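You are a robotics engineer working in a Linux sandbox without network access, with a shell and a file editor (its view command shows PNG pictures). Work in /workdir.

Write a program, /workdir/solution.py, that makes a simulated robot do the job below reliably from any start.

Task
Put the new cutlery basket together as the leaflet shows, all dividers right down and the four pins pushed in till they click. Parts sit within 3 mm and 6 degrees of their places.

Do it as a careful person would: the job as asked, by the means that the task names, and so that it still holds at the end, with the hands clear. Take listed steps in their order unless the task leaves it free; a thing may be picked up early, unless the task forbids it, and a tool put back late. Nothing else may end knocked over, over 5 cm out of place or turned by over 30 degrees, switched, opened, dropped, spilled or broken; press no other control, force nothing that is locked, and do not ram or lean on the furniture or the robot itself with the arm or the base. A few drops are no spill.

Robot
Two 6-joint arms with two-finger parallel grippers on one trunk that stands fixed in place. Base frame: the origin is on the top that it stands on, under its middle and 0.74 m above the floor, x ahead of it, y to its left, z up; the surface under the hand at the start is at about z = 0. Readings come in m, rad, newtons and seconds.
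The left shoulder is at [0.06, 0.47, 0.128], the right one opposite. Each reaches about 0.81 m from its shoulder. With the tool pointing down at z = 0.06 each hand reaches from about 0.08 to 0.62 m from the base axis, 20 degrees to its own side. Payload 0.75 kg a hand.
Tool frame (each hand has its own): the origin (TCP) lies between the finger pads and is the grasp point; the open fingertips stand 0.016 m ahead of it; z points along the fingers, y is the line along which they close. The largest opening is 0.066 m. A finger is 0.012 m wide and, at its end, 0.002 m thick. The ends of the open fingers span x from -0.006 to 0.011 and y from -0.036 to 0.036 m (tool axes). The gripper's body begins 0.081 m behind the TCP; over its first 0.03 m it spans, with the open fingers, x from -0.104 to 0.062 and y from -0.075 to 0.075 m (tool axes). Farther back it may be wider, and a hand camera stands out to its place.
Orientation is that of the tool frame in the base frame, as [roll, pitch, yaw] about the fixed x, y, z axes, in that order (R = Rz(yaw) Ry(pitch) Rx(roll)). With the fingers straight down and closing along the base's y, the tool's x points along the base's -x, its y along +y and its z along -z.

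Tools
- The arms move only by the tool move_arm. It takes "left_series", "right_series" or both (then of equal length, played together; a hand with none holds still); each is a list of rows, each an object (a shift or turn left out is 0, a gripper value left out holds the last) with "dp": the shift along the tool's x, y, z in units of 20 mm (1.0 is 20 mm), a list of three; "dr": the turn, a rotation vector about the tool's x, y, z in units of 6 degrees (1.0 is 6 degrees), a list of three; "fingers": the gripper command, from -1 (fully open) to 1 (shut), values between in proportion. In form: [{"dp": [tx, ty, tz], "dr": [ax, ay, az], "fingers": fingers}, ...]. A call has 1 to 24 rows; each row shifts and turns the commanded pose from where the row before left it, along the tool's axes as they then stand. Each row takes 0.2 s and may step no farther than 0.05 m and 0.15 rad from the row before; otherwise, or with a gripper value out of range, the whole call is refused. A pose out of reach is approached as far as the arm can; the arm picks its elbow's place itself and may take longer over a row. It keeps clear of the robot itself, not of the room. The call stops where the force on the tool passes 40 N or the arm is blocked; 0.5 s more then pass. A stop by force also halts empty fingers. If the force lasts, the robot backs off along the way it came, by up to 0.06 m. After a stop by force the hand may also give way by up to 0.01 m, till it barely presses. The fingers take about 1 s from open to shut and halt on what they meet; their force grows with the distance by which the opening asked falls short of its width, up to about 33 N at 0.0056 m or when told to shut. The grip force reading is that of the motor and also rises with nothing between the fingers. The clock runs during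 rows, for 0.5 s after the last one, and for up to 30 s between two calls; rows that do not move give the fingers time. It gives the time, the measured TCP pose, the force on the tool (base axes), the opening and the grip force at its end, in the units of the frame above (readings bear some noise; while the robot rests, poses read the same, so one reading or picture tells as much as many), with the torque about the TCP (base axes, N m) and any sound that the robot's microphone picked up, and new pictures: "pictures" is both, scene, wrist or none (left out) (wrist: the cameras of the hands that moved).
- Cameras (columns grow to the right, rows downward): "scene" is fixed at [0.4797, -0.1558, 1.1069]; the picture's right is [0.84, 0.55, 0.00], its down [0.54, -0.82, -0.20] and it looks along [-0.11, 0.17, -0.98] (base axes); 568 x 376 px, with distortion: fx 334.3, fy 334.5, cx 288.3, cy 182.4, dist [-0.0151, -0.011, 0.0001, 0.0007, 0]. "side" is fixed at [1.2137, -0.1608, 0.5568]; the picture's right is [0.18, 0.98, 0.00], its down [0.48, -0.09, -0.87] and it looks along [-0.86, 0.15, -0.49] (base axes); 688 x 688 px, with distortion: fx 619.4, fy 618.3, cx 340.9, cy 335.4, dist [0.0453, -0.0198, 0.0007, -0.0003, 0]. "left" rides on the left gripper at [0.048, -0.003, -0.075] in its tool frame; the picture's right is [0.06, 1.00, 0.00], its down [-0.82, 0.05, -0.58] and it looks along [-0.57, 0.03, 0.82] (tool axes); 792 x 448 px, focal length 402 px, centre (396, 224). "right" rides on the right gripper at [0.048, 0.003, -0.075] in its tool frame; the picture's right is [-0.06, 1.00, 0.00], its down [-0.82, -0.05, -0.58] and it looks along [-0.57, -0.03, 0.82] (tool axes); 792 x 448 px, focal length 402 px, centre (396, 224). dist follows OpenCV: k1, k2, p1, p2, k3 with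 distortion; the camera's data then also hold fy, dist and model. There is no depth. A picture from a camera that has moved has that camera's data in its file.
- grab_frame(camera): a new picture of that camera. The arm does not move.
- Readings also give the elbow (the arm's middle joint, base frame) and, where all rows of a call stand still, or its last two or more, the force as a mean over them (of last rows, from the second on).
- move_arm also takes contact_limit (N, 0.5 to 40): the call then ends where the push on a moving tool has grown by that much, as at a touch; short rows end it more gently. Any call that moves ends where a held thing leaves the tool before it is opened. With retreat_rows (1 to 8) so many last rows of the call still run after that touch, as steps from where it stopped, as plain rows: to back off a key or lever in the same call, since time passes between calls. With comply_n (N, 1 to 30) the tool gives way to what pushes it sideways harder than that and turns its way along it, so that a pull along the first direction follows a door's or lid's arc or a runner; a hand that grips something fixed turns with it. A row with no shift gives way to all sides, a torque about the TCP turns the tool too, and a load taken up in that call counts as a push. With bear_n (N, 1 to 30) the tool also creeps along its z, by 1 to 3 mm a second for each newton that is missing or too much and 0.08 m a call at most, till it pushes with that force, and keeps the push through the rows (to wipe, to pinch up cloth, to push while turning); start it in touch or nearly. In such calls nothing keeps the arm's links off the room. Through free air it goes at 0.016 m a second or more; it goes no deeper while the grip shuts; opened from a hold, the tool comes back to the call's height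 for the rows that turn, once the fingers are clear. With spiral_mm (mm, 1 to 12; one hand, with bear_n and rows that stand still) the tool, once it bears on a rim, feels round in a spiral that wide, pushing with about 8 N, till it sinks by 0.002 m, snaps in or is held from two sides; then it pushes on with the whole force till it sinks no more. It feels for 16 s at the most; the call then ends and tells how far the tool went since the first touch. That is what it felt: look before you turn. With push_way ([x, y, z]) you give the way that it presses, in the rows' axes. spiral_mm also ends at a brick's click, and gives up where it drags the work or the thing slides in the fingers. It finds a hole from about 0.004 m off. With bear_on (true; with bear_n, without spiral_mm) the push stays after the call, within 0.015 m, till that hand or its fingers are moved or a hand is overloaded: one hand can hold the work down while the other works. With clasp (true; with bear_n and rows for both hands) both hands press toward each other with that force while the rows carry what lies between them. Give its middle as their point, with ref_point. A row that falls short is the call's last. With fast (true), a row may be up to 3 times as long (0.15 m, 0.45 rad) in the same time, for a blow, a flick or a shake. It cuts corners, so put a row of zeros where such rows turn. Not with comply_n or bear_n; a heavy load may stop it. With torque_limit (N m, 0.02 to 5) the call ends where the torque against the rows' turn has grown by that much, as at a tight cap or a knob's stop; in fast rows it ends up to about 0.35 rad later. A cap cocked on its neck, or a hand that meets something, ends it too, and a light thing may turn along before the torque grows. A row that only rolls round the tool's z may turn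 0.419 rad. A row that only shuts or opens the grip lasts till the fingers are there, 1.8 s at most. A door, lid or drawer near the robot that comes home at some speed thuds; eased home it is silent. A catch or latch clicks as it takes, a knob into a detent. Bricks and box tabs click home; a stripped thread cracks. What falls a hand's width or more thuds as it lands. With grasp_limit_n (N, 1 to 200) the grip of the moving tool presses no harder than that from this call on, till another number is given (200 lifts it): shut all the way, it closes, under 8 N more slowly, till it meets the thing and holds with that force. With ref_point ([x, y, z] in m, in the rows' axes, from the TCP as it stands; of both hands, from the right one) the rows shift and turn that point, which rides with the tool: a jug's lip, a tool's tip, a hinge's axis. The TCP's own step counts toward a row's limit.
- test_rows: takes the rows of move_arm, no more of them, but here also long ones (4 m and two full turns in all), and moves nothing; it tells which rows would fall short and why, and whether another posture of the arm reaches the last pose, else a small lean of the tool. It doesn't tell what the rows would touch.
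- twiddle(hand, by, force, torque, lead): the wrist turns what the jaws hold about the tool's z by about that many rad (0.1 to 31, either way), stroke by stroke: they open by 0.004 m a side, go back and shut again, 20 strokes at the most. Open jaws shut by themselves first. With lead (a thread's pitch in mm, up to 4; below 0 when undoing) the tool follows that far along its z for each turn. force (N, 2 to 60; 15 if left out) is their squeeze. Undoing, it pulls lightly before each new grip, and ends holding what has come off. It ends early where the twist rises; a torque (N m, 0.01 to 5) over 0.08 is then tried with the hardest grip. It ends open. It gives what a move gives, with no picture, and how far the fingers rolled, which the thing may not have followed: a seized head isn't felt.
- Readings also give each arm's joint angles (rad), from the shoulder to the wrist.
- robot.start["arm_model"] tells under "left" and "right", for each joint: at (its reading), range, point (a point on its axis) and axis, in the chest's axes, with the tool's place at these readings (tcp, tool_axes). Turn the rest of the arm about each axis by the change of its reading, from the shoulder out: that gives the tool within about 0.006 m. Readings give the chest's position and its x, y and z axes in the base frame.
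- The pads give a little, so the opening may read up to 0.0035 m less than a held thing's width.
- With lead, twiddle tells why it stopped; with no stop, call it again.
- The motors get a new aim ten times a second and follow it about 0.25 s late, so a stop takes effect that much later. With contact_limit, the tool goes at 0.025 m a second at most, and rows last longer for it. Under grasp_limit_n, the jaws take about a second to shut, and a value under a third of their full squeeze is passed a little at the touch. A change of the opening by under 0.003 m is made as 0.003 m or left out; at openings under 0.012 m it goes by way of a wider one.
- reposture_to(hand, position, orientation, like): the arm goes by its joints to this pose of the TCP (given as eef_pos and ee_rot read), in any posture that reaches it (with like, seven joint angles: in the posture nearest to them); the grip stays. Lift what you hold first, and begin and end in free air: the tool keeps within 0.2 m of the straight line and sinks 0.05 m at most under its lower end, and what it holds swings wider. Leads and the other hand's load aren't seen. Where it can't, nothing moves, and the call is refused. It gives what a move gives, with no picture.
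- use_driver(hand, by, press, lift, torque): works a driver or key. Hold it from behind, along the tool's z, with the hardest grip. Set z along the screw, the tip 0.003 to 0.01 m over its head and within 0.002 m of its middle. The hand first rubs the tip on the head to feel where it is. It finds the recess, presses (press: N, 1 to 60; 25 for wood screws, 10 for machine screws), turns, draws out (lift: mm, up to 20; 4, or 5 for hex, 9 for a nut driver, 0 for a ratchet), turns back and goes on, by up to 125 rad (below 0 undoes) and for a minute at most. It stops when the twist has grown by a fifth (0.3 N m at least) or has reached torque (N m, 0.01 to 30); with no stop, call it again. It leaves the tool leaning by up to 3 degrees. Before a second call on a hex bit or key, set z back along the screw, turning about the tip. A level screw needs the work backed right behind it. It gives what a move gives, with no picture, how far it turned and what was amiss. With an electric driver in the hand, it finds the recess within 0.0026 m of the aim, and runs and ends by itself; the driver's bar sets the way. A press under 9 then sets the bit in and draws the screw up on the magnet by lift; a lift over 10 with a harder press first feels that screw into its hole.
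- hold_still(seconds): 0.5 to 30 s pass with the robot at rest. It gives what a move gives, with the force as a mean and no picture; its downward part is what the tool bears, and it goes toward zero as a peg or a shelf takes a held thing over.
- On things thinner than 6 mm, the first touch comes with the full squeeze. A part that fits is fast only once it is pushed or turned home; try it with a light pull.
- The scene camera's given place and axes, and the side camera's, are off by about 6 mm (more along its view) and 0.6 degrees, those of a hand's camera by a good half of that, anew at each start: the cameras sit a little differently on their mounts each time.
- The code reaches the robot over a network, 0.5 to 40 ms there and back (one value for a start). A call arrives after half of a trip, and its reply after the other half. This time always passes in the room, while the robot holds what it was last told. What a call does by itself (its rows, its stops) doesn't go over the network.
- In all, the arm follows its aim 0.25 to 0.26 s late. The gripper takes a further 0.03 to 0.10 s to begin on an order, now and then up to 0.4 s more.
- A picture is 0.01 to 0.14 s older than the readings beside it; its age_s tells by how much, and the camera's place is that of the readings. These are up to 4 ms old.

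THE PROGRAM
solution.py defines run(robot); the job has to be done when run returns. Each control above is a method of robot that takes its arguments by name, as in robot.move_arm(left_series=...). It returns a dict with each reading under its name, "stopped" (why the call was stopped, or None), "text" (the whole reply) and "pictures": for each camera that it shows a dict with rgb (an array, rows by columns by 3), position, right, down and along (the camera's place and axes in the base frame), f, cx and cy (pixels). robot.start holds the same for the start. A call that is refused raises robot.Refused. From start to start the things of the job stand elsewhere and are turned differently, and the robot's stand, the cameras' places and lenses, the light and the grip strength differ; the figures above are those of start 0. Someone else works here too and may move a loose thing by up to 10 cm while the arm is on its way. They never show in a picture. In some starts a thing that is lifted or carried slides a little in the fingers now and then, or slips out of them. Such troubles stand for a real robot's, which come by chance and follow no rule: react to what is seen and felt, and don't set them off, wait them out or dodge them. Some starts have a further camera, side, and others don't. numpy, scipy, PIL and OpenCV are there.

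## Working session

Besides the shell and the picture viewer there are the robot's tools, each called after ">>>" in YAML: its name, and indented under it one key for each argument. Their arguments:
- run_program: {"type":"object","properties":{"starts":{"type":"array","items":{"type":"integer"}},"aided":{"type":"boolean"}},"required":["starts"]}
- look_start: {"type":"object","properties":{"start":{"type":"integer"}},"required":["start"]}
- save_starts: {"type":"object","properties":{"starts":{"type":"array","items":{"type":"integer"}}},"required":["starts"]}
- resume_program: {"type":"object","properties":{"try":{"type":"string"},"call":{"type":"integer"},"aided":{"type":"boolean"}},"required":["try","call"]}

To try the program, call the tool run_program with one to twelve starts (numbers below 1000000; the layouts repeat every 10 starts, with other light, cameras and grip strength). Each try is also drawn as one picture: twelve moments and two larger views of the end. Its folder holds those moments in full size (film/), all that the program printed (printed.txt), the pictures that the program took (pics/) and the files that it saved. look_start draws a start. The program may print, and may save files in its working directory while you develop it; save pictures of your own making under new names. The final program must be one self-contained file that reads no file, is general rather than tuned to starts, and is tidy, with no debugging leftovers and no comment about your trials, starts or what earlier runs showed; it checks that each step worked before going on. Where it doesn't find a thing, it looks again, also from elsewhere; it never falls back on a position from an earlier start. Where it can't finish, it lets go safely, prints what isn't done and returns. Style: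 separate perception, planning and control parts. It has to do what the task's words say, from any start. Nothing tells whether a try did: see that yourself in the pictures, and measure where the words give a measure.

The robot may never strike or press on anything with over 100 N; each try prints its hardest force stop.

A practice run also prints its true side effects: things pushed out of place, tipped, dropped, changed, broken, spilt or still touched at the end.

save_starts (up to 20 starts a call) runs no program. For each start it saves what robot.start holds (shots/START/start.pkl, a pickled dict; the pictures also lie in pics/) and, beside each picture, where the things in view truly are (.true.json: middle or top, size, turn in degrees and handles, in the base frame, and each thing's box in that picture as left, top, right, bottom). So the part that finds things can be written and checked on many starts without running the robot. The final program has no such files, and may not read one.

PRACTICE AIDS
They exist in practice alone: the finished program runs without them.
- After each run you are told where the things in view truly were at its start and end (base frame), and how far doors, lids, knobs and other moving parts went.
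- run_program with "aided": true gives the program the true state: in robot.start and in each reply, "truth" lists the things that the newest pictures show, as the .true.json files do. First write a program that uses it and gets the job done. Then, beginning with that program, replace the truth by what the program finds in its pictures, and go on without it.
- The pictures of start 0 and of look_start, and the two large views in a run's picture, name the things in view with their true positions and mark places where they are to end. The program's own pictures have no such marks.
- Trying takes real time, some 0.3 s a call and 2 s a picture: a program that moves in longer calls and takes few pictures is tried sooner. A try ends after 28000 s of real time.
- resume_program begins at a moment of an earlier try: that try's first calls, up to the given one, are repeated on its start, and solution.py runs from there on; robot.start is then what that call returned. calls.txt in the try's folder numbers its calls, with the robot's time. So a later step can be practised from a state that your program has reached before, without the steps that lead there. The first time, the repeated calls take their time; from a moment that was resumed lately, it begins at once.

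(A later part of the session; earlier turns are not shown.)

```bash
cd /workdir/dev/src && cat 20_belief.py 22_view.py
```

```text
# ======================================================================================
# Perception: what the cameras show, and a filter that holds where everything is
# ======================================================================================

class Part:
    """One thing of the kit. Its parent is None (it stands by itself), a hand or the basket."""

    def __init__(self, shape):
        self.shape, self.parent = shape, None
        self.is_checked = False  # the last look found it where it is believed to be
        self.hold = None  # the planned pose of the tool in its frame, while it is held
        self.has_clicked, self.presses = False, 0


class Belief:
    """A Kalman filter over the poses of the parts and the errors of both arms and their cameras."""
    PLAY = np.array([1.5, 1.5, 1.5, 2.5, 2.0, 2.5]) * 1e-3

    def __init__(self, start):
        self.links = {hand: Linkage(start, hand) for hand in HANDS}
        self.values, self.slots, self.cov = {}, {}, np.zeros((0, 0))
        self.parts, self.q, self.gap, self.mount = [], {}, {}, {}
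        for hand in HANDS:
            self._add((hand, "offset"), np.zeros(6), [0.015, 0.025, 0.025, 0.06, 0.06, 0.06])
            self._add((hand, "give"), np.zeros(6), [0.003] * 6)
            self._add((hand, "lash"), np.zeros(6), [0.005] * 6)
            self._add((hand, "play"), np.zeros(6), self.PLAY)
            self._add((hand, "eye"), np.eye(4), [2.5] * 3 + [0.006] * 3)
            self.mount[hand] = inv(read_tool(start, hand)) @ read_camera(start["pictures"][hand])
        self.read(start)

    def _add(self, key, value, sigma):
        size = len(self.cov)
        self.values[key], self.slots[key] = value, slice(size, size + 6)
        self.cov = np.pad(self.cov, (0, 6))
        self.cov[size:, size:] = np.diag(np.square(sigma))

    def add_part(self, shape, frame, sigma):
        part = Part(shape)
        self._add(part, frame, sigma)
        self.parts.append(part)
        return part

    def remove_part(self, part):
        self.parts.remove(part)

    def read(self, reply):
        """Takes over new readings. The play of a joint that has moved is unknown again."""
        for hand in HANDS:
            q = self.links[hand].inverse(read_tool(reply, hand))
            if q is None:
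                q = np.array(reply[hand + "_joint angles"])[Linkage.JOINTS]
            travel = np.maximum(np.abs(q - self.q.get(hand, q)) - 0.0008, 0)
            keep, slot = np.exp(-travel / 0.02), self.slots[hand, "play"]
            self.values[hand, "play"] = self.values[hand, "play"] * keep
            self.cov[slot] *= keep[:, None]
            self.cov[:, slot] *= keep
            self.cov[slot, slot] += np.diag(self.PLAY ** 2 * (1 - keep ** 2) + 0.0002 ** 2 * (travel.max() > 0))
            slot = self.slots[hand, "offset"]
            self.cov[slot, slot] += np.diag(0.001 ** 2 * travel)
            self.q[hand], self.gap[hand] = q, 1000 * reply[hand + "_finger_gap"]

    def joint_errors(self, hand, q):
        """How far the joints truly stand from a reading, and how that depends on the filter's state."""
        load = self.links[hand].weight_torques(q)
        factors = {"offset": np.ones(6), "give": load, "lash": np.tanh(load / 0.1), "play": np.ones(6)}
        return sum(self.values[hand, name] * factor for name, factor in factors.items()), factors

    def angles(self, hand):
        return self.q[hand] + self.joint_errors(hand, self.q[hand])[0]

    def of_shape(self, shape):
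        return [part for part in self.parts if part.shape is shape]

    def corners(self, part, frame=None, margin=0):
        """The corners of a box round a part, where it is or at a given pose."""
        spans = [(-half, half) for half in part.shape.half + margin]
        return carry(self.pose(part) if frame is None else frame, block(*spans))

    def is_upright(self, part):
        return self.pose(part)[2, 2] > np.cos(30 * DEG)

    def held(self, hand):
        return next((part for part in self.parts if part.parent == hand), None)

    def locate(self, what):
        """The pose of a part, a hand's tool or a (hand, "eye"), and its derivative by the state."""
        slope = np.zeros((6, len(self.cov)))
        if what is None:
            return np.eye(4), slope
        if what in HANDS:
            errors, factors = self.joint_errors(what, self.q[what])
            twists = self.links[what].jacobian(self.q[what] + errors, np.zeros(3))
            for name, factor in factors.items():
                slope[:, self.slots[what, name]] = twists * factor
            return self.links[what].forward(self.q[what] + errors)[0], slope
        if isinstance(what, Part):
            frame, slope = self.locate(what.parent)
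        else:
            frame, slope = self.locate(what[0])
            frame = frame @ self.mount[what[0]]
        frame = frame @ self.values[what]
        slope[:, self.slots[what]] += adjoint(frame)
        return frame, slope

    def pose(self, what):
        return self.locate(what)[0]

    def relative(self, what, reference):
        """The pose of one thing in the frame of another, and its derivative in its own axes."""
        (frame, slope), (base, base_slope) = self.locate(what), self.locate(reference)
        return inv(base) @ frame, adjoint(inv(frame)) @ (slope - base_slope)

    def doubt(self, what, reference):
        slope = self.relative(what, reference)[1]
        return slope @ self.cov @ slope.T

    def shifted(self, values, change):
        return {key: value @ pose(*change[self.slots[key]].reshape(2, 3)) if value.ndim == 2
                else value + change[self.slots[key]] for key, value in values.items()}

    def update(self, what, reference, measure, rounds):
        """Iterated update from evidence on a relative pose; tells whether the evidence was taken.

        measure(round, pose, prior mean, prior covariance) gives the information matrix and vector
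        on a small motion of that pose, or None to leave everything as it was.
        """
        prior, change = self.values, np.zeros(len(self.cov))
        for number in range(rounds):
            frame, slope = self.relative(what, reference)
            spread = self.cov @ slope.T
            evidence = measure(number, frame, -slope @ change, slope @ spread)
            if evidence is None:
                self.values = prior
                return False
            matrix, vector = evidence
            gain = spread @ np.linalg.inv(np.eye(6) + matrix @ slope @ spread)
            change = gain @ (vector + matrix @ slope @ change)
            self.values = self.shifted(prior, change)
        self.cov = self.cov - gain @ matrix @ spread.T
        self.cov = (self.cov + self.cov.T) / 2
        return True

    def constrain(self, what, reference, frame, sigma):
        """Takes as evidence that a relative pose is as given, within sigma along and about its own axes."""
        matrix = np.diag(1 / np.square(sigma))
        self.update(what, reference, lambda _, now, *prior: (matrix, matrix @ log(inv(now) @ frame)), 2)

    def loosen(self, part, sigma, axes=None):
        """Allows that a part has shifted along and turned about its own axes, or those of a hand."""
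        spread = adjoint(self.relative(axes or part, part)[0]) * sigma
        self.cov[self.slots[part], self.slots[part]] += spread @ spread.T

    def loosen_joints(self, hand):
        """Allows that an arm's joints are farther off than usual, for as long as they stand still."""
        slot = self.slots[hand, "play"]
        self.cov[slot, slot] += np.diag(np.square(8 * self.PLAY))

    def square(self, part):
        """Takes as evidence that a held part lies flat against both finger pads."""
        self.constrain(part.parent, part, part.hold, spread((1e3, 0.4, 1e3), (0.5, 1e3, 0.4)))

    def save(self):
        return self.values, self.cov.copy()

    def restore(self, state):
        self.values, self.cov = state[0], state[1].copy()

    def attach(self, part, parent):
        """From now on the part moves with this parent."""
        self.values[part], slope = self.relative(part, parent)
        part.parent = parent
        self.cov[self.slots[part]] = slope @ self.cov
        self.cov[:, self.slots[part]] = self.cov @ slope.T

    def reset(self, part, parent, frame, sigma):
        """Forgets where a part was and puts it at a pose in its parent's frame."""
        slot = self.slots[part]
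        self.values[part], part.parent = frame, parent
        self.cov[slot] = self.cov[:, slot] = 0
        self.cov[slot, slot] = np.diag(np.square(sigma))


def read_tool(reply, hand):
    turn = Rotation.from_euler("xyz", reply[hand + "_ee_rot"]).as_matrix()
    return pose(1000 * np.array(reply[hand + "_eef_pos"]), turn)


def read_camera(picture):
    axes = np.array([picture["right"], picture["down"], picture["along"]]).T
    return pose(1000 * np.array(picture["position"]), Rotation.from_matrix(axes).as_matrix())


class Solids:
    """The solids of some parts at given poses, for casting rays and measuring distances."""

    def __init__(self, placed):
        self.owners = [part for part, _ in placed]
        self.solids = np.concatenate([part.shape.solids for part, _ in placed])
        self.owner = np.concatenate([[k] * len(part.shape.solids) for k, part in enumerate(self.owners)])
        self.turns = np.array([frame[:3, :3] for _, frame in placed])[self.owner]
        self.middles = np.concatenate([carry(frame, part.shape.solids[:, :3]) for part, frame in placed])

    def distances(self, points):
        return distances((points - self.middles[:, None]) @ self.turns, self.solids)

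    def cast(self, origin, rays):
        """How far each ray goes (in its own lengths) and the number of the part that it meets, or -1."""
        start = (origin - self.middles[:, None]) @ self.turns
        way = rays @ self.turns + 1e-9
        half, is_round = self.solids[:, None, 3:6], self.solids[:, 6] > 0
        enter, leave = (-np.sign(way) * half - start) / way, (np.sign(way) * half - start) / way
        flat_start, flat_way = start[is_round, :, :2], way[is_round, :, :2]
        square = (flat_way ** 2).sum(-1)
        nearest = -(flat_start * flat_way).sum(-1) / square
        chord = nearest ** 2 - ((flat_start ** 2).sum(-1) - half[is_round, :, 0] ** 2) / square
        chord = np.sign(chord) * np.sqrt(np.abs(chord))
        enter[is_round, :, 0], leave[is_round, :, 0] = nearest - chord, nearest + chord
        enter, leave = enter.max(-1), leave.min(-1)
        enter[(enter > leave) | (enter < 0)] = np.inf
        length = enter.min(0)
        return length, np.where(np.isfinite(length), self.owner[enter.argmin(0)], -1)
TINTS = {"blue": (-1, 0, 1), "yellow": (-1.2, 2.2, -1), "green": (-0.6, 1.2, -0.6), "red": (1, -1.6, 0.6)}


def tint(rgb, colour):
    """How strongly white-balanced pixels lean to a colour; wood and grey give about 0, the kit's parts over 0.15."""
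    total = rgb.sum(-1) + 25
    if colour in ("grey", "white"):
        return (0.3 - np.ptp(rgb, axis=-1) / total * 1.2) * ramp(total, 90, 150)
    if colour == "red":
        return rgb @ np.float32(TINTS[colour]) / total * (rgb[..., 0] > rgb[..., 2]) - 0.03
    return rgb @ np.float32(TINTS[colour]) / total


def colour_share(rgb, colour):
    """How surely white-balanced pixels have a colour, from 0 to 1."""
    red, green, blue = np.moveaxis(rgb / (rgb.sum(-1, keepdims=True) + 25), -1, 0)
    if colour == "wood":
        return ramp(red - blue, 0.08, 0.14) * ramp(red - green, 0.28, 0.2) * ramp(red - green, 0, 0.04)
    if colour == "white":
        return ramp(rgb.min(-1) / np.percentile(rgb.min(-1), 99), 0.3, 0.9)
    if colour == "yellow":
        return ramp(tint(rgb, colour), 0.06, 0.12) * (red > green)
    return ramp(tint(rgb, colour), *{"blue": (0.12, 0.22), "green": (0.08, 0.16)}.get(colour, (0.12, 0.2)))


class View:
    """One picture, white-balanced, with its camera's pose and a mask of what the robot's arms hide."""

    def __init__(self, picture, hand=None):
        self.hand, self.frame = hand, read_camera(picture)
        self.focus, self.centre = picture["f"], np.array([picture["cx"], picture["cy"]])
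        rgb = np.asarray(picture["rgb"], np.float32)
        if picture.get("dist") is not None:
            lens, plain = ([[self.focus, 0, self.centre[0]], [0, fy, self.centre[1]], [0, 0, 1]]
                           for fy in (picture.get("fy", self.focus), self.focus))
            rgb = cv2.undistort(rgb, np.array(lens), np.array(picture["dist"], float), None, np.array(plain))
        pixels = rgb[::4, ::4].reshape(-1, 3)
        neutral = pixels[(np.ptp(pixels, axis=1) < 0.25 * pixels.max(1)) & (pixels.max(1) > 45)]
        if len(neutral) > 200:
            rgb = rgb / np.median(neutral / neutral.mean(1, keepdims=True), axis=0)
        self.rgb = cv2.GaussianBlur(rgb.astype(np.float32), (0, 0), 0.6)
        self.free = np.ones(rgb.shape[:2], np.uint8)
        self._spots = None

    def pixels(self, points):
        """Where points in the camera's frame lie in the picture."""
        return points[..., :2] / np.maximum(points[..., 2:], 1) * self.focus + self.centre

    def rays(self, pixels):
        return np.concatenate([(pixels - self.centre) / self.focus, np.ones(pixels.shape[:-1] + (1,))], axis=-1)

    @staticmethod
    def sample(image, pixels):
        pixels = np.clip(pixels, -10, 5000).astype(np.float32)
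        if not pixels.size:
            return np.zeros(pixels.shape[:-1] + image.shape[2:])
        if pixels.ndim == 2:
            return View.sample(image, pixels[:, None])[:, 0]
        return cv2.remap(image, pixels[..., 0], pixels[..., 1], cv2.INTER_LINEAR)

    def shows(self, points):
        """Whether points in the camera's frame lie in the picture, clear of the arms."""
        return (points[..., 2] > 20) & (self.sample(self.free, self.pixels(points)) > 0)

    def hide(self, points):
        """Masks the convex hull of points in the camera's frame."""
        front, behind = points[points[:, 2] >= 8], points[points[:, 2] < 8]
        if len(front) < 3:
            return
        share = (front[:, None, 2:] - 8) / (front[:, None, 2:] - behind[:, 2:])
        cut = (front[:, None] + share * (behind - front[:, None])).reshape(-1, 3)
        hull = cv2.convexHull(np.round(self.pixels(np.vstack([front, cut]))).astype(np.int32))
        cv2.fillConvexPoly(self.free, hull, 0)

    def mask_arms(self, belief):
        to_camera = inv(self.frame)
        self.free[:] = 1
        for hand in HANDS:
            tool = to_camera @ belief.pose(hand)
            for piece in finger_hulls(belief.gap[hand]):
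                self.hide(carry(tool, piece))
            if hand != self.hand:
                for piece in GRIPPER_HULLS:
                    self.hide(carry(tool, piece))
                joints = carry(to_camera, belief.links[hand].forward(belief.q[hand])[1])
                cube = block(*[(-35, 35)] * 3)
                for a, b in ((joints[1], joints[2]), (joints[2], joints[4]), (joints[4], carry(tool, -110 * Z))):
                    self.hide(np.vstack([a + cube, b + cube]))
        self.free = cv2.erode(self.free, np.ones((7, 7), np.uint8), borderValue=0)

    def spots(self):
        """The middles of small dark spots, such as the holes in the basket's floor."""
        if self._spots is None:
            grey = self.rgb.mean(2)
            around = cv2.GaussianBlur(cv2.morphologyEx(grey, cv2.MORPH_CLOSE, np.ones((27, 27), np.uint8)), (0, 0), 2)
            dark = (grey < 0.62 * around) & (around > 30)
            _, _, stats, middles = cv2.connectedComponentsWithStats(dark.astype(np.uint8), connectivity=4)
            width, height, area = stats[:, 2:5].T
            self._spots = middles[(area > 6) & (np.maximum(width, height) < 36) & (area > 0.42 * width * height)]
        return self._spots


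CHOICES = 4


class Clues:
    """Measurements along lines in a picture: for each line a few places where its feature may lie.

    slopes: how a small motion of the part shifts the feature along the line (px);
    offsets, weights: the candidate places and their strengths; is_edge: an outline, not a hole.
    """

    def __init__(self, slopes, offsets, weights, is_edge):
        self.slopes, self.offsets, self.weights, self.is_edge = slopes, offsets, weights, is_edge

    @staticmethod
    def join(*clues):
        return Clues(*(np.concatenate([getattr(c, name) for c in clues])
                       for name in ("slopes", "offsets", "weights", "is_edge")))

    def agreement(self, motion, sigma):
        """For each line and candidate, how well it agrees with one or many motions of the part."""
        misses = self.offsets - (motion @ self.slopes.T)[..., None]
        return self.weights * np.exp(-0.5 * (misses / sigma) ** 2)

    def consensus(self, mean, cov, rng, tries=96):
        """The motion that most lines agree on, and whether it has no close rival.

        Each try walks through lines at random, and each line that it takes narrows its prior.
        """
        usable = np.flatnonzero(self.weights.max(1) > 0.2)
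        if len(usable) == 0:
            return mean, True
        motions, covs, each = np.tile(mean, (tries, 1)), np.tile(cov, (tries, 1, 1)), np.arange(tries)
        for _ in range(20):
            line = rng.choice(usable, tries)
            spread = np.einsum("hab,hb->ha", covs, self.slopes[line])
            variance = (spread * self.slopes[line]).sum(1) + 0.5
            misses = self.offsets[line] - (motions * self.slopes[line]).sum(1)[:, None]
            odds = self.weights[line] * np.exp(-0.5 * misses ** 2 / variance[:, None])
            choice = (odds * rng.random(odds.shape)).argmax(1)
            gain = spread / variance[:, None] * (odds[each, choice] > 0.01)[:, None]
            motions += gain * misses[each, choice][:, None]
            covs -= gain[:, :, None] * spread[:, None]
        surprise = np.einsum("ha,ab,hb->h", motions - mean, np.linalg.pinv(cov, 1e-12), motions - mean)
        score = self.agreement(motions, 1.0).max(2).mean(1) * min(len(self.slopes), 80) - 0.3 * surprise
        best = motions[score.argmax()]
        elsewhere = (np.abs((motions - best) @ self.slopes.T) > 3).mean(1) > 0.4
        return best, not (elsewhere & (score > 0.85 * score.max())).any()

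    def evidence(self, motion, mean, cov):
        """Refines a motion; gives the information matrix and vector, and each line's agreement."""
        lines = np.arange(len(self.slopes))
        for sigma in (1.5, 1.1, 0.8, 0.8):
            agreement = self.agreement(motion, sigma)
            choice = agreement.argmax(1)
            weight, offset = agreement[lines, choice], self.offsets[lines, choice]
            for group, noise, most in ((self.is_edge, 0.5, 30), (~self.is_edge, 0.3, 40)):
                weight[group] /= noise ** 2 * max(1, weight[group].sum() / most)
            slopes = np.c_[self.slopes, self.is_edge]
            matrix, vector = slopes.T @ (slopes * weight[:, None]), slopes.T @ (weight * offset)
            # All outlines of a part may lie a little too far in or out together.
            common = matrix[:6, 6] / (matrix[6, 6] + 1 / 0.4 ** 2)
            matrix, vector = matrix[:6, :6] - np.outer(common, matrix[6, :6]), vector[:6] - common * vector[6]
            motion = mean + cov @ np.linalg.solve(np.eye(6) + matrix @ cov, vector - matrix @ mean)
        return matrix, vector, self.agreement(motion, 1.2).max(1)


def line_slopes(view, frame, points, normals):
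    """How far a small motion of a part shifts its points along lines in the picture."""
    seen = carry(frame, points)
    push = np.c_[normals, -(normals * seen[:, :2]).sum(1) / seen[:, 2]] * (view.focus / seen[:, 2:]) @ frame[:3, :3]
    return np.c_[push, np.cross(points, push)]


def outline(view, part, frame, scene):
    """The edge points of a part that should show: points, pixels, outward directions, and which are creases.

    frame is the part's pose in the camera's frame, scene all solids in that frame. A crease is an
    edge of a top face that is seen against the part's own colour.
    """
    shape = part.shape
    to_eye = unit(inv(frame)[:3, 3] - shape.points)
    facing_a, facing_b = (to_eye * shape.face_a).sum(1), (to_eye * shape.face_b).sum(1)
    on_top = (shape.face_a[:, 2] * shape.points[:, 2] > shape.half[2] - 0.5) & (facing_a > 0.2) & (shape is not PIN)
    chosen = (facing_a * facing_b < 0) | on_top
    if shape is BASKET:
        chosen &= shape.points[:, 2] > WALL_TOP / 2
    if shape is PIN and part.parent is None:
        chosen &= shape.points[:, 2] > -8  # the rest stands in its holder
    if shape in (LONG, SHORT) and isinstance(part.parent, Part):
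        chosen &= np.abs(shape.points[:, 0]) < shape.half[0] - 7  # the ends stand in the guides
    chosen &= view.shows(carry(frame, shape.points))
    points, on_top = shape.points[chosen], on_top[chosen]
    if not len(points):
        return points, np.zeros((0, 2)), np.zeros((0, 2)), on_top
    outward = shape.face_b[chosen] + shape.face_a[chosen] * ~on_top[:, None]
    seen = carry(frame, points)
    pixels = view.pixels(seen)
    along = view.pixels(carry(frame, points + shape.tangents[chosen])) - pixels
    normals = unit(along[:, ::-1] * (1, -1))
    across = ((view.pixels(carry(frame, points + outward)) - pixels) * normals).sum(1)
    normals *= np.sign(across)[:, None]
    probes = view.rays(np.vstack([pixels + step * normals for step in (-2.5, 0.5, 3)]))
    (_, depth_edge, depth_out), (owner_in, _, owner_out) = (found.reshape(3, -1) for found in scene.cast(np.zeros(3), probes))
    own = scene.owners.index(part)
    crease = np.array([other.shape.colour for other in scene.owners] + [""])[owner_out] == shape.colour
    good = (owner_in == own) & (np.linalg.norm(along, axis=1) > 0.35 * view.focus / seen[:, 2])
    good &= (depth_edge > seen[:, 2] - 2) & ((depth_out > seen[:, 2] - 1.5) | (on_top & (owner_out == own)))
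    good &= ~crease | (on_top & (np.abs(across) > 0.7))
    return points[good], pixels[good], normals[good], crease[good]


def edge_clues(view, part, frame, scene, cov):
    """Looks for a part's edges on either side of where they are expected."""
    points, pixels, normals, crease = outline(view, part, frame, scene)
    if not len(points):
        return Clues(np.zeros((0, 6)), np.zeros((0, CHOICES)), np.zeros((0, CHOICES)), np.zeros(0, bool))
    slopes = line_slopes(view, frame, points, normals)
    reach = np.minimum(3 + 3 * np.sqrt(np.einsum("na,ab,nb->n", slopes, cov, slopes)), 60)
    steps = np.arange(-np.ceil(reach.max()) - 3, np.ceil(reach.max()) + 3.1, 0.5)
    path = pixels[:, None] + steps[:, None] * normals[:, None]
    profile, free = view.sample(view.rgb, path), view.sample(view.free, path)
    change = np.linalg.norm(profile[:, 7:-3] - profile[:, 3:-7], axis=2)
    before, peak, after = change[:, :-2], change[:, 1:-1], change[:, 2:]
    inner, outer, steps = profile[:, 2:-10], profile[:, 10:-2], steps[6:-6]
    inside, outside = (tint(side, part.shape.colour) for side in (inner, outer))
    brighter = ramp(inner.sum(2) / (outer.sum(2) + 1), 1, 1.1)
    stands_out = ramp(inside - outside, 0.01, 0.06)
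    if part.shape.colour == "white":
        weights = ramp(inside, 0.08, 0.16)
    elif part.shape.colour == "grey":
        weights = ramp(inside, 0.08, 0.16) * np.maximum(np.maximum(stands_out, brighter), 0.4)
    else:
        weights = ramp(inside, 0, 0.06) * np.where(crease[:, None], brighter, np.maximum(stands_out, 0.5 * brighter))
    weights *= ramp(peak / (inner.sum(2) + 30), 0.012, 0.05) * (peak >= 0.6 * cv2.dilate(peak, np.ones((1, 9), np.uint8)))
    weights *= (peak >= before) & (peak > after) & (np.abs(steps) < reach[:, None]) & (free[:, 6:-6] > 0)
    offsets = steps + 0.25 * np.clip((before - after) / (before - 2 * peak + after - 1e-6), -2, 2)
    best = np.argsort(-weights * np.sqrt(peak), axis=1)[:, :CHOICES]
    return Clues(slopes, np.take_along_axis(offsets, best, 1), np.take_along_axis(weights, best, 1),
                 np.ones(len(points), bool))


def open_holes(view, frame, scene):
    """The holes of the basket's floor that should show whole, and large enough to be found."""
    seen = carry(frame, FLOOR_HOLES)
    size = (view.focus * 5 / np.maximum(seen[:, 2], 1)) ** 2 * np.abs(unit(seen) @ frame[:3, 2])
    holes = FLOOR_HOLES[view.shows(seen) & (size > 14)]
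    if not len(holes):
        return holes
    corners = carry(frame, holes[:, None] + 3.5 * np.array([X + Y, X - Y, Y - X, -X - Y]))
    clear = scene.cast(np.zeros(3), corners.reshape(-1, 3))[0].reshape(-1, 4) > 0.995
    return holes[(clear & view.shows(corners)).all(1)]


def hole_clues(view, frame, scene):
    """Pairs the holes in the basket's floor with the nearest dark spots."""
    holes, spots = open_holes(view, frame, scene), view.spots()
    if len(spots) < CHOICES or not len(holes):
        holes, offsets = holes[:0], np.zeros((0, CHOICES, 2))
    else:
        pixels = view.pixels(carry(frame, holes))
        offsets = spots[cKDTree(spots).query(pixels, CHOICES)[1]] - pixels[:, None]
    weights = np.linalg.norm(offsets, axis=2)
    weights = ramp(weights, 2 * weights[:, :1] + 6, weights[:, :1] + 2)
    return Clues.join(*(Clues(line_slopes(view, frame, holes, np.tile(normal, (len(holes), 1))), offsets @ normal,
                              weights, np.zeros(len(holes), bool)) for normal in np.eye(2)))


def hole_pattern(view, frame):
    """Grows the grid of floor holes from a seed; gives their pixels and places, true up to whole pitches."""
    spots = view.spots()
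    if len(spots) < 30:
        return None
    eye = inv(frame)
    rays = view.rays(spots) @ eye[:3, :3].T
    cells = (eye[:3, 3] + rays * (FLOOR_TOP - eye[2, 3]) / rays[:, 2:])[:, :2] / HOLE_PITCH
    tree = cKDTree(cells)
    neighbours = sum(tree.query(cells + step)[0] < 0.3 for step in itertools.product((-1, 0, 1), repeat=2))
    best = None
    for seed in np.argsort(-neighbours + 0.01 * np.linalg.norm(cells, axis=1))[:6]:
        grid = cells - cells[seed]
        for radius, slack in ((1.5, 0.3), (2.5, 0.3), (4, 0.15), (6, 0.15), (9, 0.15), (14, 0.15), (22, 0.1), (22, 0.08)):
            whole = np.round(grid)
            member = (np.linalg.norm(grid - whole, axis=1) < slack) & (np.abs(whole).max(1) < radius)
            mapping = cv2.findHomography(spots[member], whole[member])[0] if member.sum() >= 6 else None
            if mapping is None:
                break
            grid = cv2.perspectiveTransform(spots[None], mapping)[0]
        else:
            if member.sum() >= 30 and (best is None or member.sum() > len(best[0])):
                places = (whole[member] + np.round(cells[seed] - (0, 0.5)) + (0, 0.5)) * HOLE_PITCH
                best = spots[member], np.c_[places, np.full(len(places), FLOOR_TOP)]
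    return best
```

```bash
cd /workdir/dev/src && cat 24_tracker.py 26_search.py
```

```text
class Tracker:
    """Fits the known parts into the hand cameras' pictures and feeds the result to the filter."""
    SEEN, SURE = 0.5, 0.7  # the share of its expected features that shows a known part, and a new one

    def __init__(self, belief):
        self.belief = belief
        self.rng = np.random.default_rng(0)

    def scene(self, view):
        to_camera = inv(self.belief.pose((view.hand, "eye")))
        return Solids([(part, to_camera @ self.belief.pose(part)) for part in self.belief.parts])

    @staticmethod
    def clues(view, part, frame, scene, cov):
        edges = edge_clues(view, part, frame, scene, cov)
        return Clues.join(edges, hole_clues(view, frame, scene)) if part.shape is BASKET else edges

    def refresh(self, view):
        view.frame = self.belief.pose((view.hand, "eye"))
        view.mask_arms(self.belief)

    def fit(self, view, part, start=None):
        """Updates the filter from one part in one picture, if need be from a given pose in the camera's frame.

        Gives the share of the expected features that were found, or None if the picture cannot tell.
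        """
        found = [None]

        def measure(number, frame, mean, cov):
            if start is not None and number < 3:
                matrix = np.diag([1e2] * 3 + [1e6] * 3)
                return matrix, matrix @ log(inv(frame) @ start)
            wide = number == 0
            if view.shows(carry(frame, part.shape.points[::3])).sum() < 4:
                return None
            clues = self.clues(view, part, frame, self.scene(view), cov if wide else 0 * cov)
            if len(clues.slopes) < (12 if part.parent == view.hand else 18):
                return None
            motion, is_clear = clues.consensus(mean, cov, self.rng) if wide else (np.zeros(6), True)
            matrix, vector, agreement = clues.evidence(motion, mean, cov)
            if agreement.mean() > 0.4 and not is_clear:
                return None
            found[0] = agreement.mean()
            return (matrix, vector) if found[0] > (0.2 if wide else self.SEEN) else None

        taken = self.belief.update(part, (view.hand, "eye"), measure, 3 if start is None else 5)
        return found[0] if taken or (found[0] or 0) <= 0.2 else min(found[0], self.SEEN)

    def refit(self, view, part, sigma, axes=None):
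        """Tries whether a part has moved by about sigma; gives its share if it is surely found, else changes nothing."""
        state = self.belief.save()
        self.belief.loosen(part, sigma, axes)
        before = self.belief.pose(part)  # DEV
        share = self.fit(view, part)
        if (share or 0) > self.SURE:
            note("   refit", part.shape.name, log(inv(before) @ self.belief.pose(part)) / spread(1, 1))  # DEV
            return share
        self.belief.restore(state)
        return None

    def fit_all(self, view, basket):
        """Fits the basket, then the best known parts first; gives their shares and the mean for those not held."""
        def doubt(part):
            return part is not basket, np.trace(self.belief.doubt(part, (view.hand, "eye"))[:3, :3])

        shares = {part: self.fit(view, part) for part in sorted(self.belief.parts, key=doubt)}
        shares = {part: share for part, share in shares.items() if share is not None}
        landmarks = [share for part, share in shares.items() if part.parent not in HANDS]
        return shares, np.mean(landmarks) if len(landmarks) > 1 else 1

    def track(self, views, basket):
        """Gives each part's shares of found features. Where most parts seem to have moved, the camera is doubted."""
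        found = {part: [] for part in self.belief.parts}
        for view in views:
            self.refresh(view)
            before = self.belief.save()
            shares, support = self.fit_all(view, basket)
            if support < self.SEEN:
                after = self.belief.save()
                self.belief.restore(before)
                self.belief.loosen_joints(view.hand)
                others, support = self.fit_all(view, basket)
                note("   camera doubted", view.hand, round(support, 2))  # DEV
                if support > self.SURE:
                    shares = others
                else:
                    self.belief.restore(after)
            for part, share in shares.items():
                if share <= self.SEEN and part.parent is None:
                    share = self.refit(view, part, spread(5, 1.5)) or share
                found[part].append(share)
                part.is_checked |= share > self.SURE
            self.refresh(view)
        LAST["found"] = found  # DEV
        return found

    def lock_on(self, view, basket):
        """Finds the basket in a picture whose camera is known only roughly; tells whether that is certain."""
        self.refresh(view)
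        frame = self.belief.relative(basket, (view.hand, "eye"))[0]
        pattern = hole_pattern(view, frame)
        if pattern is None:
            return False
        pixels, places = pattern
        for _ in range(6):
            slopes = np.vstack([line_slopes(view, frame, places, np.tile(normal, (len(places), 1)))
                                for normal in np.eye(2)])
            misses = (pixels - view.pixels(carry(frame, places))).T.ravel()
            frame = frame @ pose(*np.linalg.lstsq(slopes, misses, rcond=None)[0].reshape(2, 3))
        ranking = []
        for step in itertools.product(range(-5, 6), repeat=2):
            shift = np.r_[step * HOLE_PITCH, 0]
            strays = (np.abs(places - shift)[:, :2] > CORNERS[0] - 2).any(1).sum()
            if strays < 0.05 * len(places):
                trial = frame @ pose(shift)
                clues = self.clues(view, basket, trial, Solids([(basket, trial)]), np.zeros((6, 6)))
                agreement = clues.agreement(np.zeros(6), 1.2).max(1)
                score = (agreement[clues.is_edge] - 0.4).sum() + (agreement[~clues.is_edge] - 0.7).sum() - strays
                ranking.append((score, trial))
        ranking.sort(key=lambda entry: -entry[0])
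        note("lock", [round(entry[0]) for entry in ranking[:3]])  # DEV
        if not ranking or ranking[0][0] < 25 + max([0] + [score for score, _ in ranking[1:]]):
            return False
        basket.is_checked = (self.fit(view, basket, ranking[0][1]) or 0) > self.SEEN
        return basket.is_checked
class Plan:
    """A plan view of the table on a square grid, onto which pictures are projected height by height."""

    def __init__(self, centre, reach, step):
        self.step = step
        line = np.arange(-reach, reach + 1, step)
        self.places = np.stack(np.meshgrid(centre[0] + line, centre[1] + line), axis=-1)

    def layer(self, views, maps, height):
        """The mean of the views' maps where they show a height; nearer views count more, the unseen is 0."""
        points = np.dstack([self.places, np.full(self.places.shape[:2], height)])
        total, weights = 0, 1e-7
        for view, image in zip(views, maps):
            seen = carry(inv(view.frame), points)
            weight = view.shows(seen) * (view.focus / np.linalg.norm(seen, axis=2)) ** 2
            total, weights = total + weight * view.sample(image, view.pixels(seen)), weights + weight
        return (total / weights).astype(np.float32)

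    def match(self, views, cues, turns):
        """For each cell the best score of a template and the turn that gives it.

        cues: for each cue its map in every view, its points in the template and the weight that they share.
        """
        size = len(self.places)
        pad = int(max(np.hypot(*points[:, :2].T).max() for _, points, _ in cues) / self.step) + 2
        spots, layers = np.vstack([points[:, :2] for _, points, _ in cues]), []
        for maps, points, weight in cues:
            heights = {z: np.pad(self.layer(views, maps, z) * np.float32(weight / len(points)), pad)
                       for z in np.unique(points[:, 2])}
            layers += [heights[z] for z in points[:, 2]]
        best, best_turn = np.full((size, size), -np.inf, np.float32), np.zeros((size, size))
        for turn in turns:
            cells = np.round(spots @ rot(turn * Z)[:2, :2].T / self.step).astype(int) + pad
            score = sum(layer[row:row + size, column:column + size] for (column, row), layer in zip(cells, layers))
            best_turn[score > best] = turn
            best = np.maximum(best, score)
        return best, best_turn

    def peaks(self, views, cues, turns, count=1, apart=0):
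        """The best places of a template, as (score, pose on the table); apart spans the room that each takes."""
        score, turn = self.match(views, cues, turns)
        found = []
        for _ in range(count):
            cell = np.unravel_index(score.argmax(), score.shape)
            frame = pose(np.r_[self.places[cell], 0], turn[cell] * Z)
            found.append((float(score[cell]), frame))
            score[(np.abs((self.places - self.places[cell]) @ frame[:2, :2]) < apart).all(-1)] = -np.inf
        return found


def circle(radius, heights, count=8):
    angles = np.arange(count) * 2 * np.pi / count
    return np.array([(radius * np.cos(a), radius * np.sin(a), z) for a in angles for z in heights])


def rectangle(x, y, heights, count=7):
    line = np.linspace(-1, 1, count)
    return np.vstack([block((-x, x), y * line, heights), block(x * line, (-y, y), heights)])


def find_basket(views):
    """The basket's rough pose: a grey patch of its size on the wooden board. None if there is none."""
    board = [cv2.blur(2 * np.max([colour_share(view.rgb, colour) for colour in ("wood", *TINTS)], axis=0) - 1, (3, 3))
             for view in views]
    cues = [(board, block(np.linspace(-125, 125, 6), np.linspace(-95, 95, 5), [BOARD_TOP + 30]), -0.25),
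            (board, rectangle(128, 98, [BOARD_TOP + WALL_TOP]), -0.25), (board, rectangle(160, 128, [BOARD_TOP]), 0.5)]
    _, frame = Plan((400, 0), 560, 10).peaks(views, cues, np.arange(0, 180, 6) * DEG)[0]
    turns = heading(frame[:, 0]) + np.arange(-8, 9, 2) * DEG
    score, frame = Plan(frame[:2, 3], 240, 3).peaks(views, cues, turns)[0]
    note("basket", round(score, 2))  # DEV
    return raised(frame, BOARD_TOP) if score > 0.45 else None


def find_leaflet(views, basket):
    """The pose of the leaflet, a bright printed sheet that faces a long side of the basket, or None."""
    paper, ink, edges = [], [], []
    for view in views:
        grey = np.log(view.rgb.mean(2) + 10)
        warmth = (view.rgb[..., 0] - view.rgb[..., 2]) / (view.rgb.sum(2) + 25)
        cream = ramp(warmth, 0.005, 0.03) * ramp(warmth, 0.11, 0.07)
        paper.append(cv2.GaussianBlur(0.5 * cream + np.clip(grey - np.median(grey), -0.3, 0.5), (0, 0), 1))
        ink.append(cv2.blur(ramp(cv2.morphologyEx(grey, cv2.MORPH_BLACKHAT, np.ones((25, 25), np.uint8)), 0.3, 0.8),
                            (9, 9)))
        features = cv2.GaussianBlur(np.dstack([grey, 8 * warmth]), (0, 0), 0.8)
        slope = np.sqrt(sum(np.sum(change ** 2, axis=2) for change in np.gradient(features, axis=(0, 1))))
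        edges.append(cv2.GaussianBlur(ramp(slope, 0.015, 0.05), (0, 0), 0.7))

    def sheet(margin):
        edge = rectangle(LEAFLET.half[0] + margin, LEAFLET.half[2] / 2 + margin, [0], 9)
        return np.round(carry(LEAFLET_LEAN, edge[:, [0, 2, 1]] + LEAFLET.half[2] / 2 * Z))

    cues = [(paper, sheet(-8), 1), (paper, sheet(12), -0.8), (ink, sheet(-60), 0.6), (ink, sheet(-10), -0.3),
            (edges, sheet(0), 0.6), (edges, sheet(12), -0.4)]
    trials = []
    for side in (0, np.pi):
        facing = basket @ pose(turn=side * Z)
        turns = heading(facing[:, 0]) + np.arange(-36, 37, 4) * DEG
        trials += Plan(carry(facing, 330 * Y), 440, 8).peaks(views, cues, turns)
    frame = max(trials, key=lambda trial: trial[0])[1]
    score, frame = Plan(frame[:2, 3], 300, 3).peaks(views, cues, heading(frame[:, 0]) + np.arange(-5, 6) * DEG)[0]
    note("leaflet", round(score, 2), [round(t[0], 2) for t in trials])  # DEV
    return frame @ LEAFLET_LEAN if score > 0.55 else None


def find_posts(view):
    """Likely poses of upright posts in a near view: a dark bore in a bright, even ring. The likeliest first."""
    eye, rays = view.frame[:3, 3], view.rays(view.spots()) @ view.frame[:3, :3].T
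    rays = rays[rays[:, 2] < -0.35]
    tops = eye + rays * (BOARD_TOP / 2 + 2 * POST.half[2] - eye[2]) / rays[:, 2:]
    if not len(tops):
        return []
    bore, ring, beyond = (view.sample(view.rgb.min(2), view.pixels(carry(inv(view.frame), tops[:, None] + circle(r, [0], 12))))
                          for r in (2.5, 6.8, 12))
    scores = (2 * ring.min(1) - bore.mean(1) - np.median(beyond, axis=1)) / (ring.max(1) + 20)
    scores[(ring.min(1) < 0.7 * ring.max(1)) | (np.linalg.norm(tops - eye, axis=1) > 450)] = 0
    note("posts", [(round(float(scores[k]), 2), where(pose(tops[k]))) for k in np.argsort(-scores)[:6] if scores[k] > 0.45])  # DEV
    return [pose(tops[k] - POST.half[2] * Z) for k in np.argsort(-scores)[:12] if scores[k] > 0.45]


def find_standing(shape, view, centre, reach, count):
    """Likely poses of parts of one kind that stand on the board, the likeliest first."""
    turns, apart, step = np.arange(0, 180, 1.5) * DEG, (2 * shape.half[0], 22), 3
    if shape is POST:
        return find_posts(view) if view.hand else []
    if shape is PIN:
        template = [(circle(6, (78, 86)), 0.6), (block([0], [0], (45, 55, 65)), 0.4), (circle(18, [82]), -0.5)]
        turns, apart, step = [0], 16, 2
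    elif shape is RIM:
        template, apart = [(rectangle(*CORNERS[0], (12, 19), 11), 1), (rectangle(*CORNERS[0] - 16, [15]), -0.5)], 100
    else:
        line = np.linspace(-0.95, 0.95, 12) * shape.half[0]
        template = [(block(line, [0], (15, 32, 49)), 1), (block(line, (-12, 12), [49]), -0.5),
                    (block((shape.half[0] + 10) * np.array([-1, 1]), [0], [40]), -0.2)]
    maps = [colour_share(view.rgb, shape.colour)]
    cues = [(maps, points + BOARD_TOP * Z, weight) for points, weight in template]
    found = Plan(centre, reach + np.hypot(*shape.half[:2]) + 20, step).peaks([view], cues, turns, count, apart)
    note(shape.name, [(round(s, 2), where(f)) for s, f in found if s > 0.2])  # DEV
    return [raised(frame, BOARD_TOP + shape.half[2]) for score, frame in found if score > 0.2]


def find_lying(shape, view, centre):
    """Likely poses of a post or a pin that lies on its side near a point, the likeliest first."""
    axis = np.linspace(-0.85, 0.85, 7) * shape.half[2]
    if shape is PIN:
        rest = pose(7.2 * Z, 85 * DEG * Y)
        template = [(block(axis, [0], [6]), 0.6), (block([38], (-7, 7), [10]), 0.4), (block(axis[:5], (-9, 9), [6]), -0.6)]
    else:
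        rest = pose(9 * Z, 90 * DEG * Y)
        template = [(block(axis, (-5, 0, 5), [11]), 1), (block(axis, (-14, 14), [9]), -0.7),
                    (block((-32, 32), (-5, 5), [9]), -0.3)]
    maps = [colour_share(view.rgb, shape.colour)]
    cues = [(maps, points + BOARD_TOP * Z, weight) for points, weight in template]
    found = Plan(centre, 200, 2).peaks([view], cues, np.arange(0, 360, 5) * DEG, 4, 20)
    note("lying", shape.name, [(round(s, 2), where(f)) for s, f in found if s > 0.2])  # DEV
    return [raised(frame, BOARD_TOP) @ rest for score, frame in found if score > 0.2]
```

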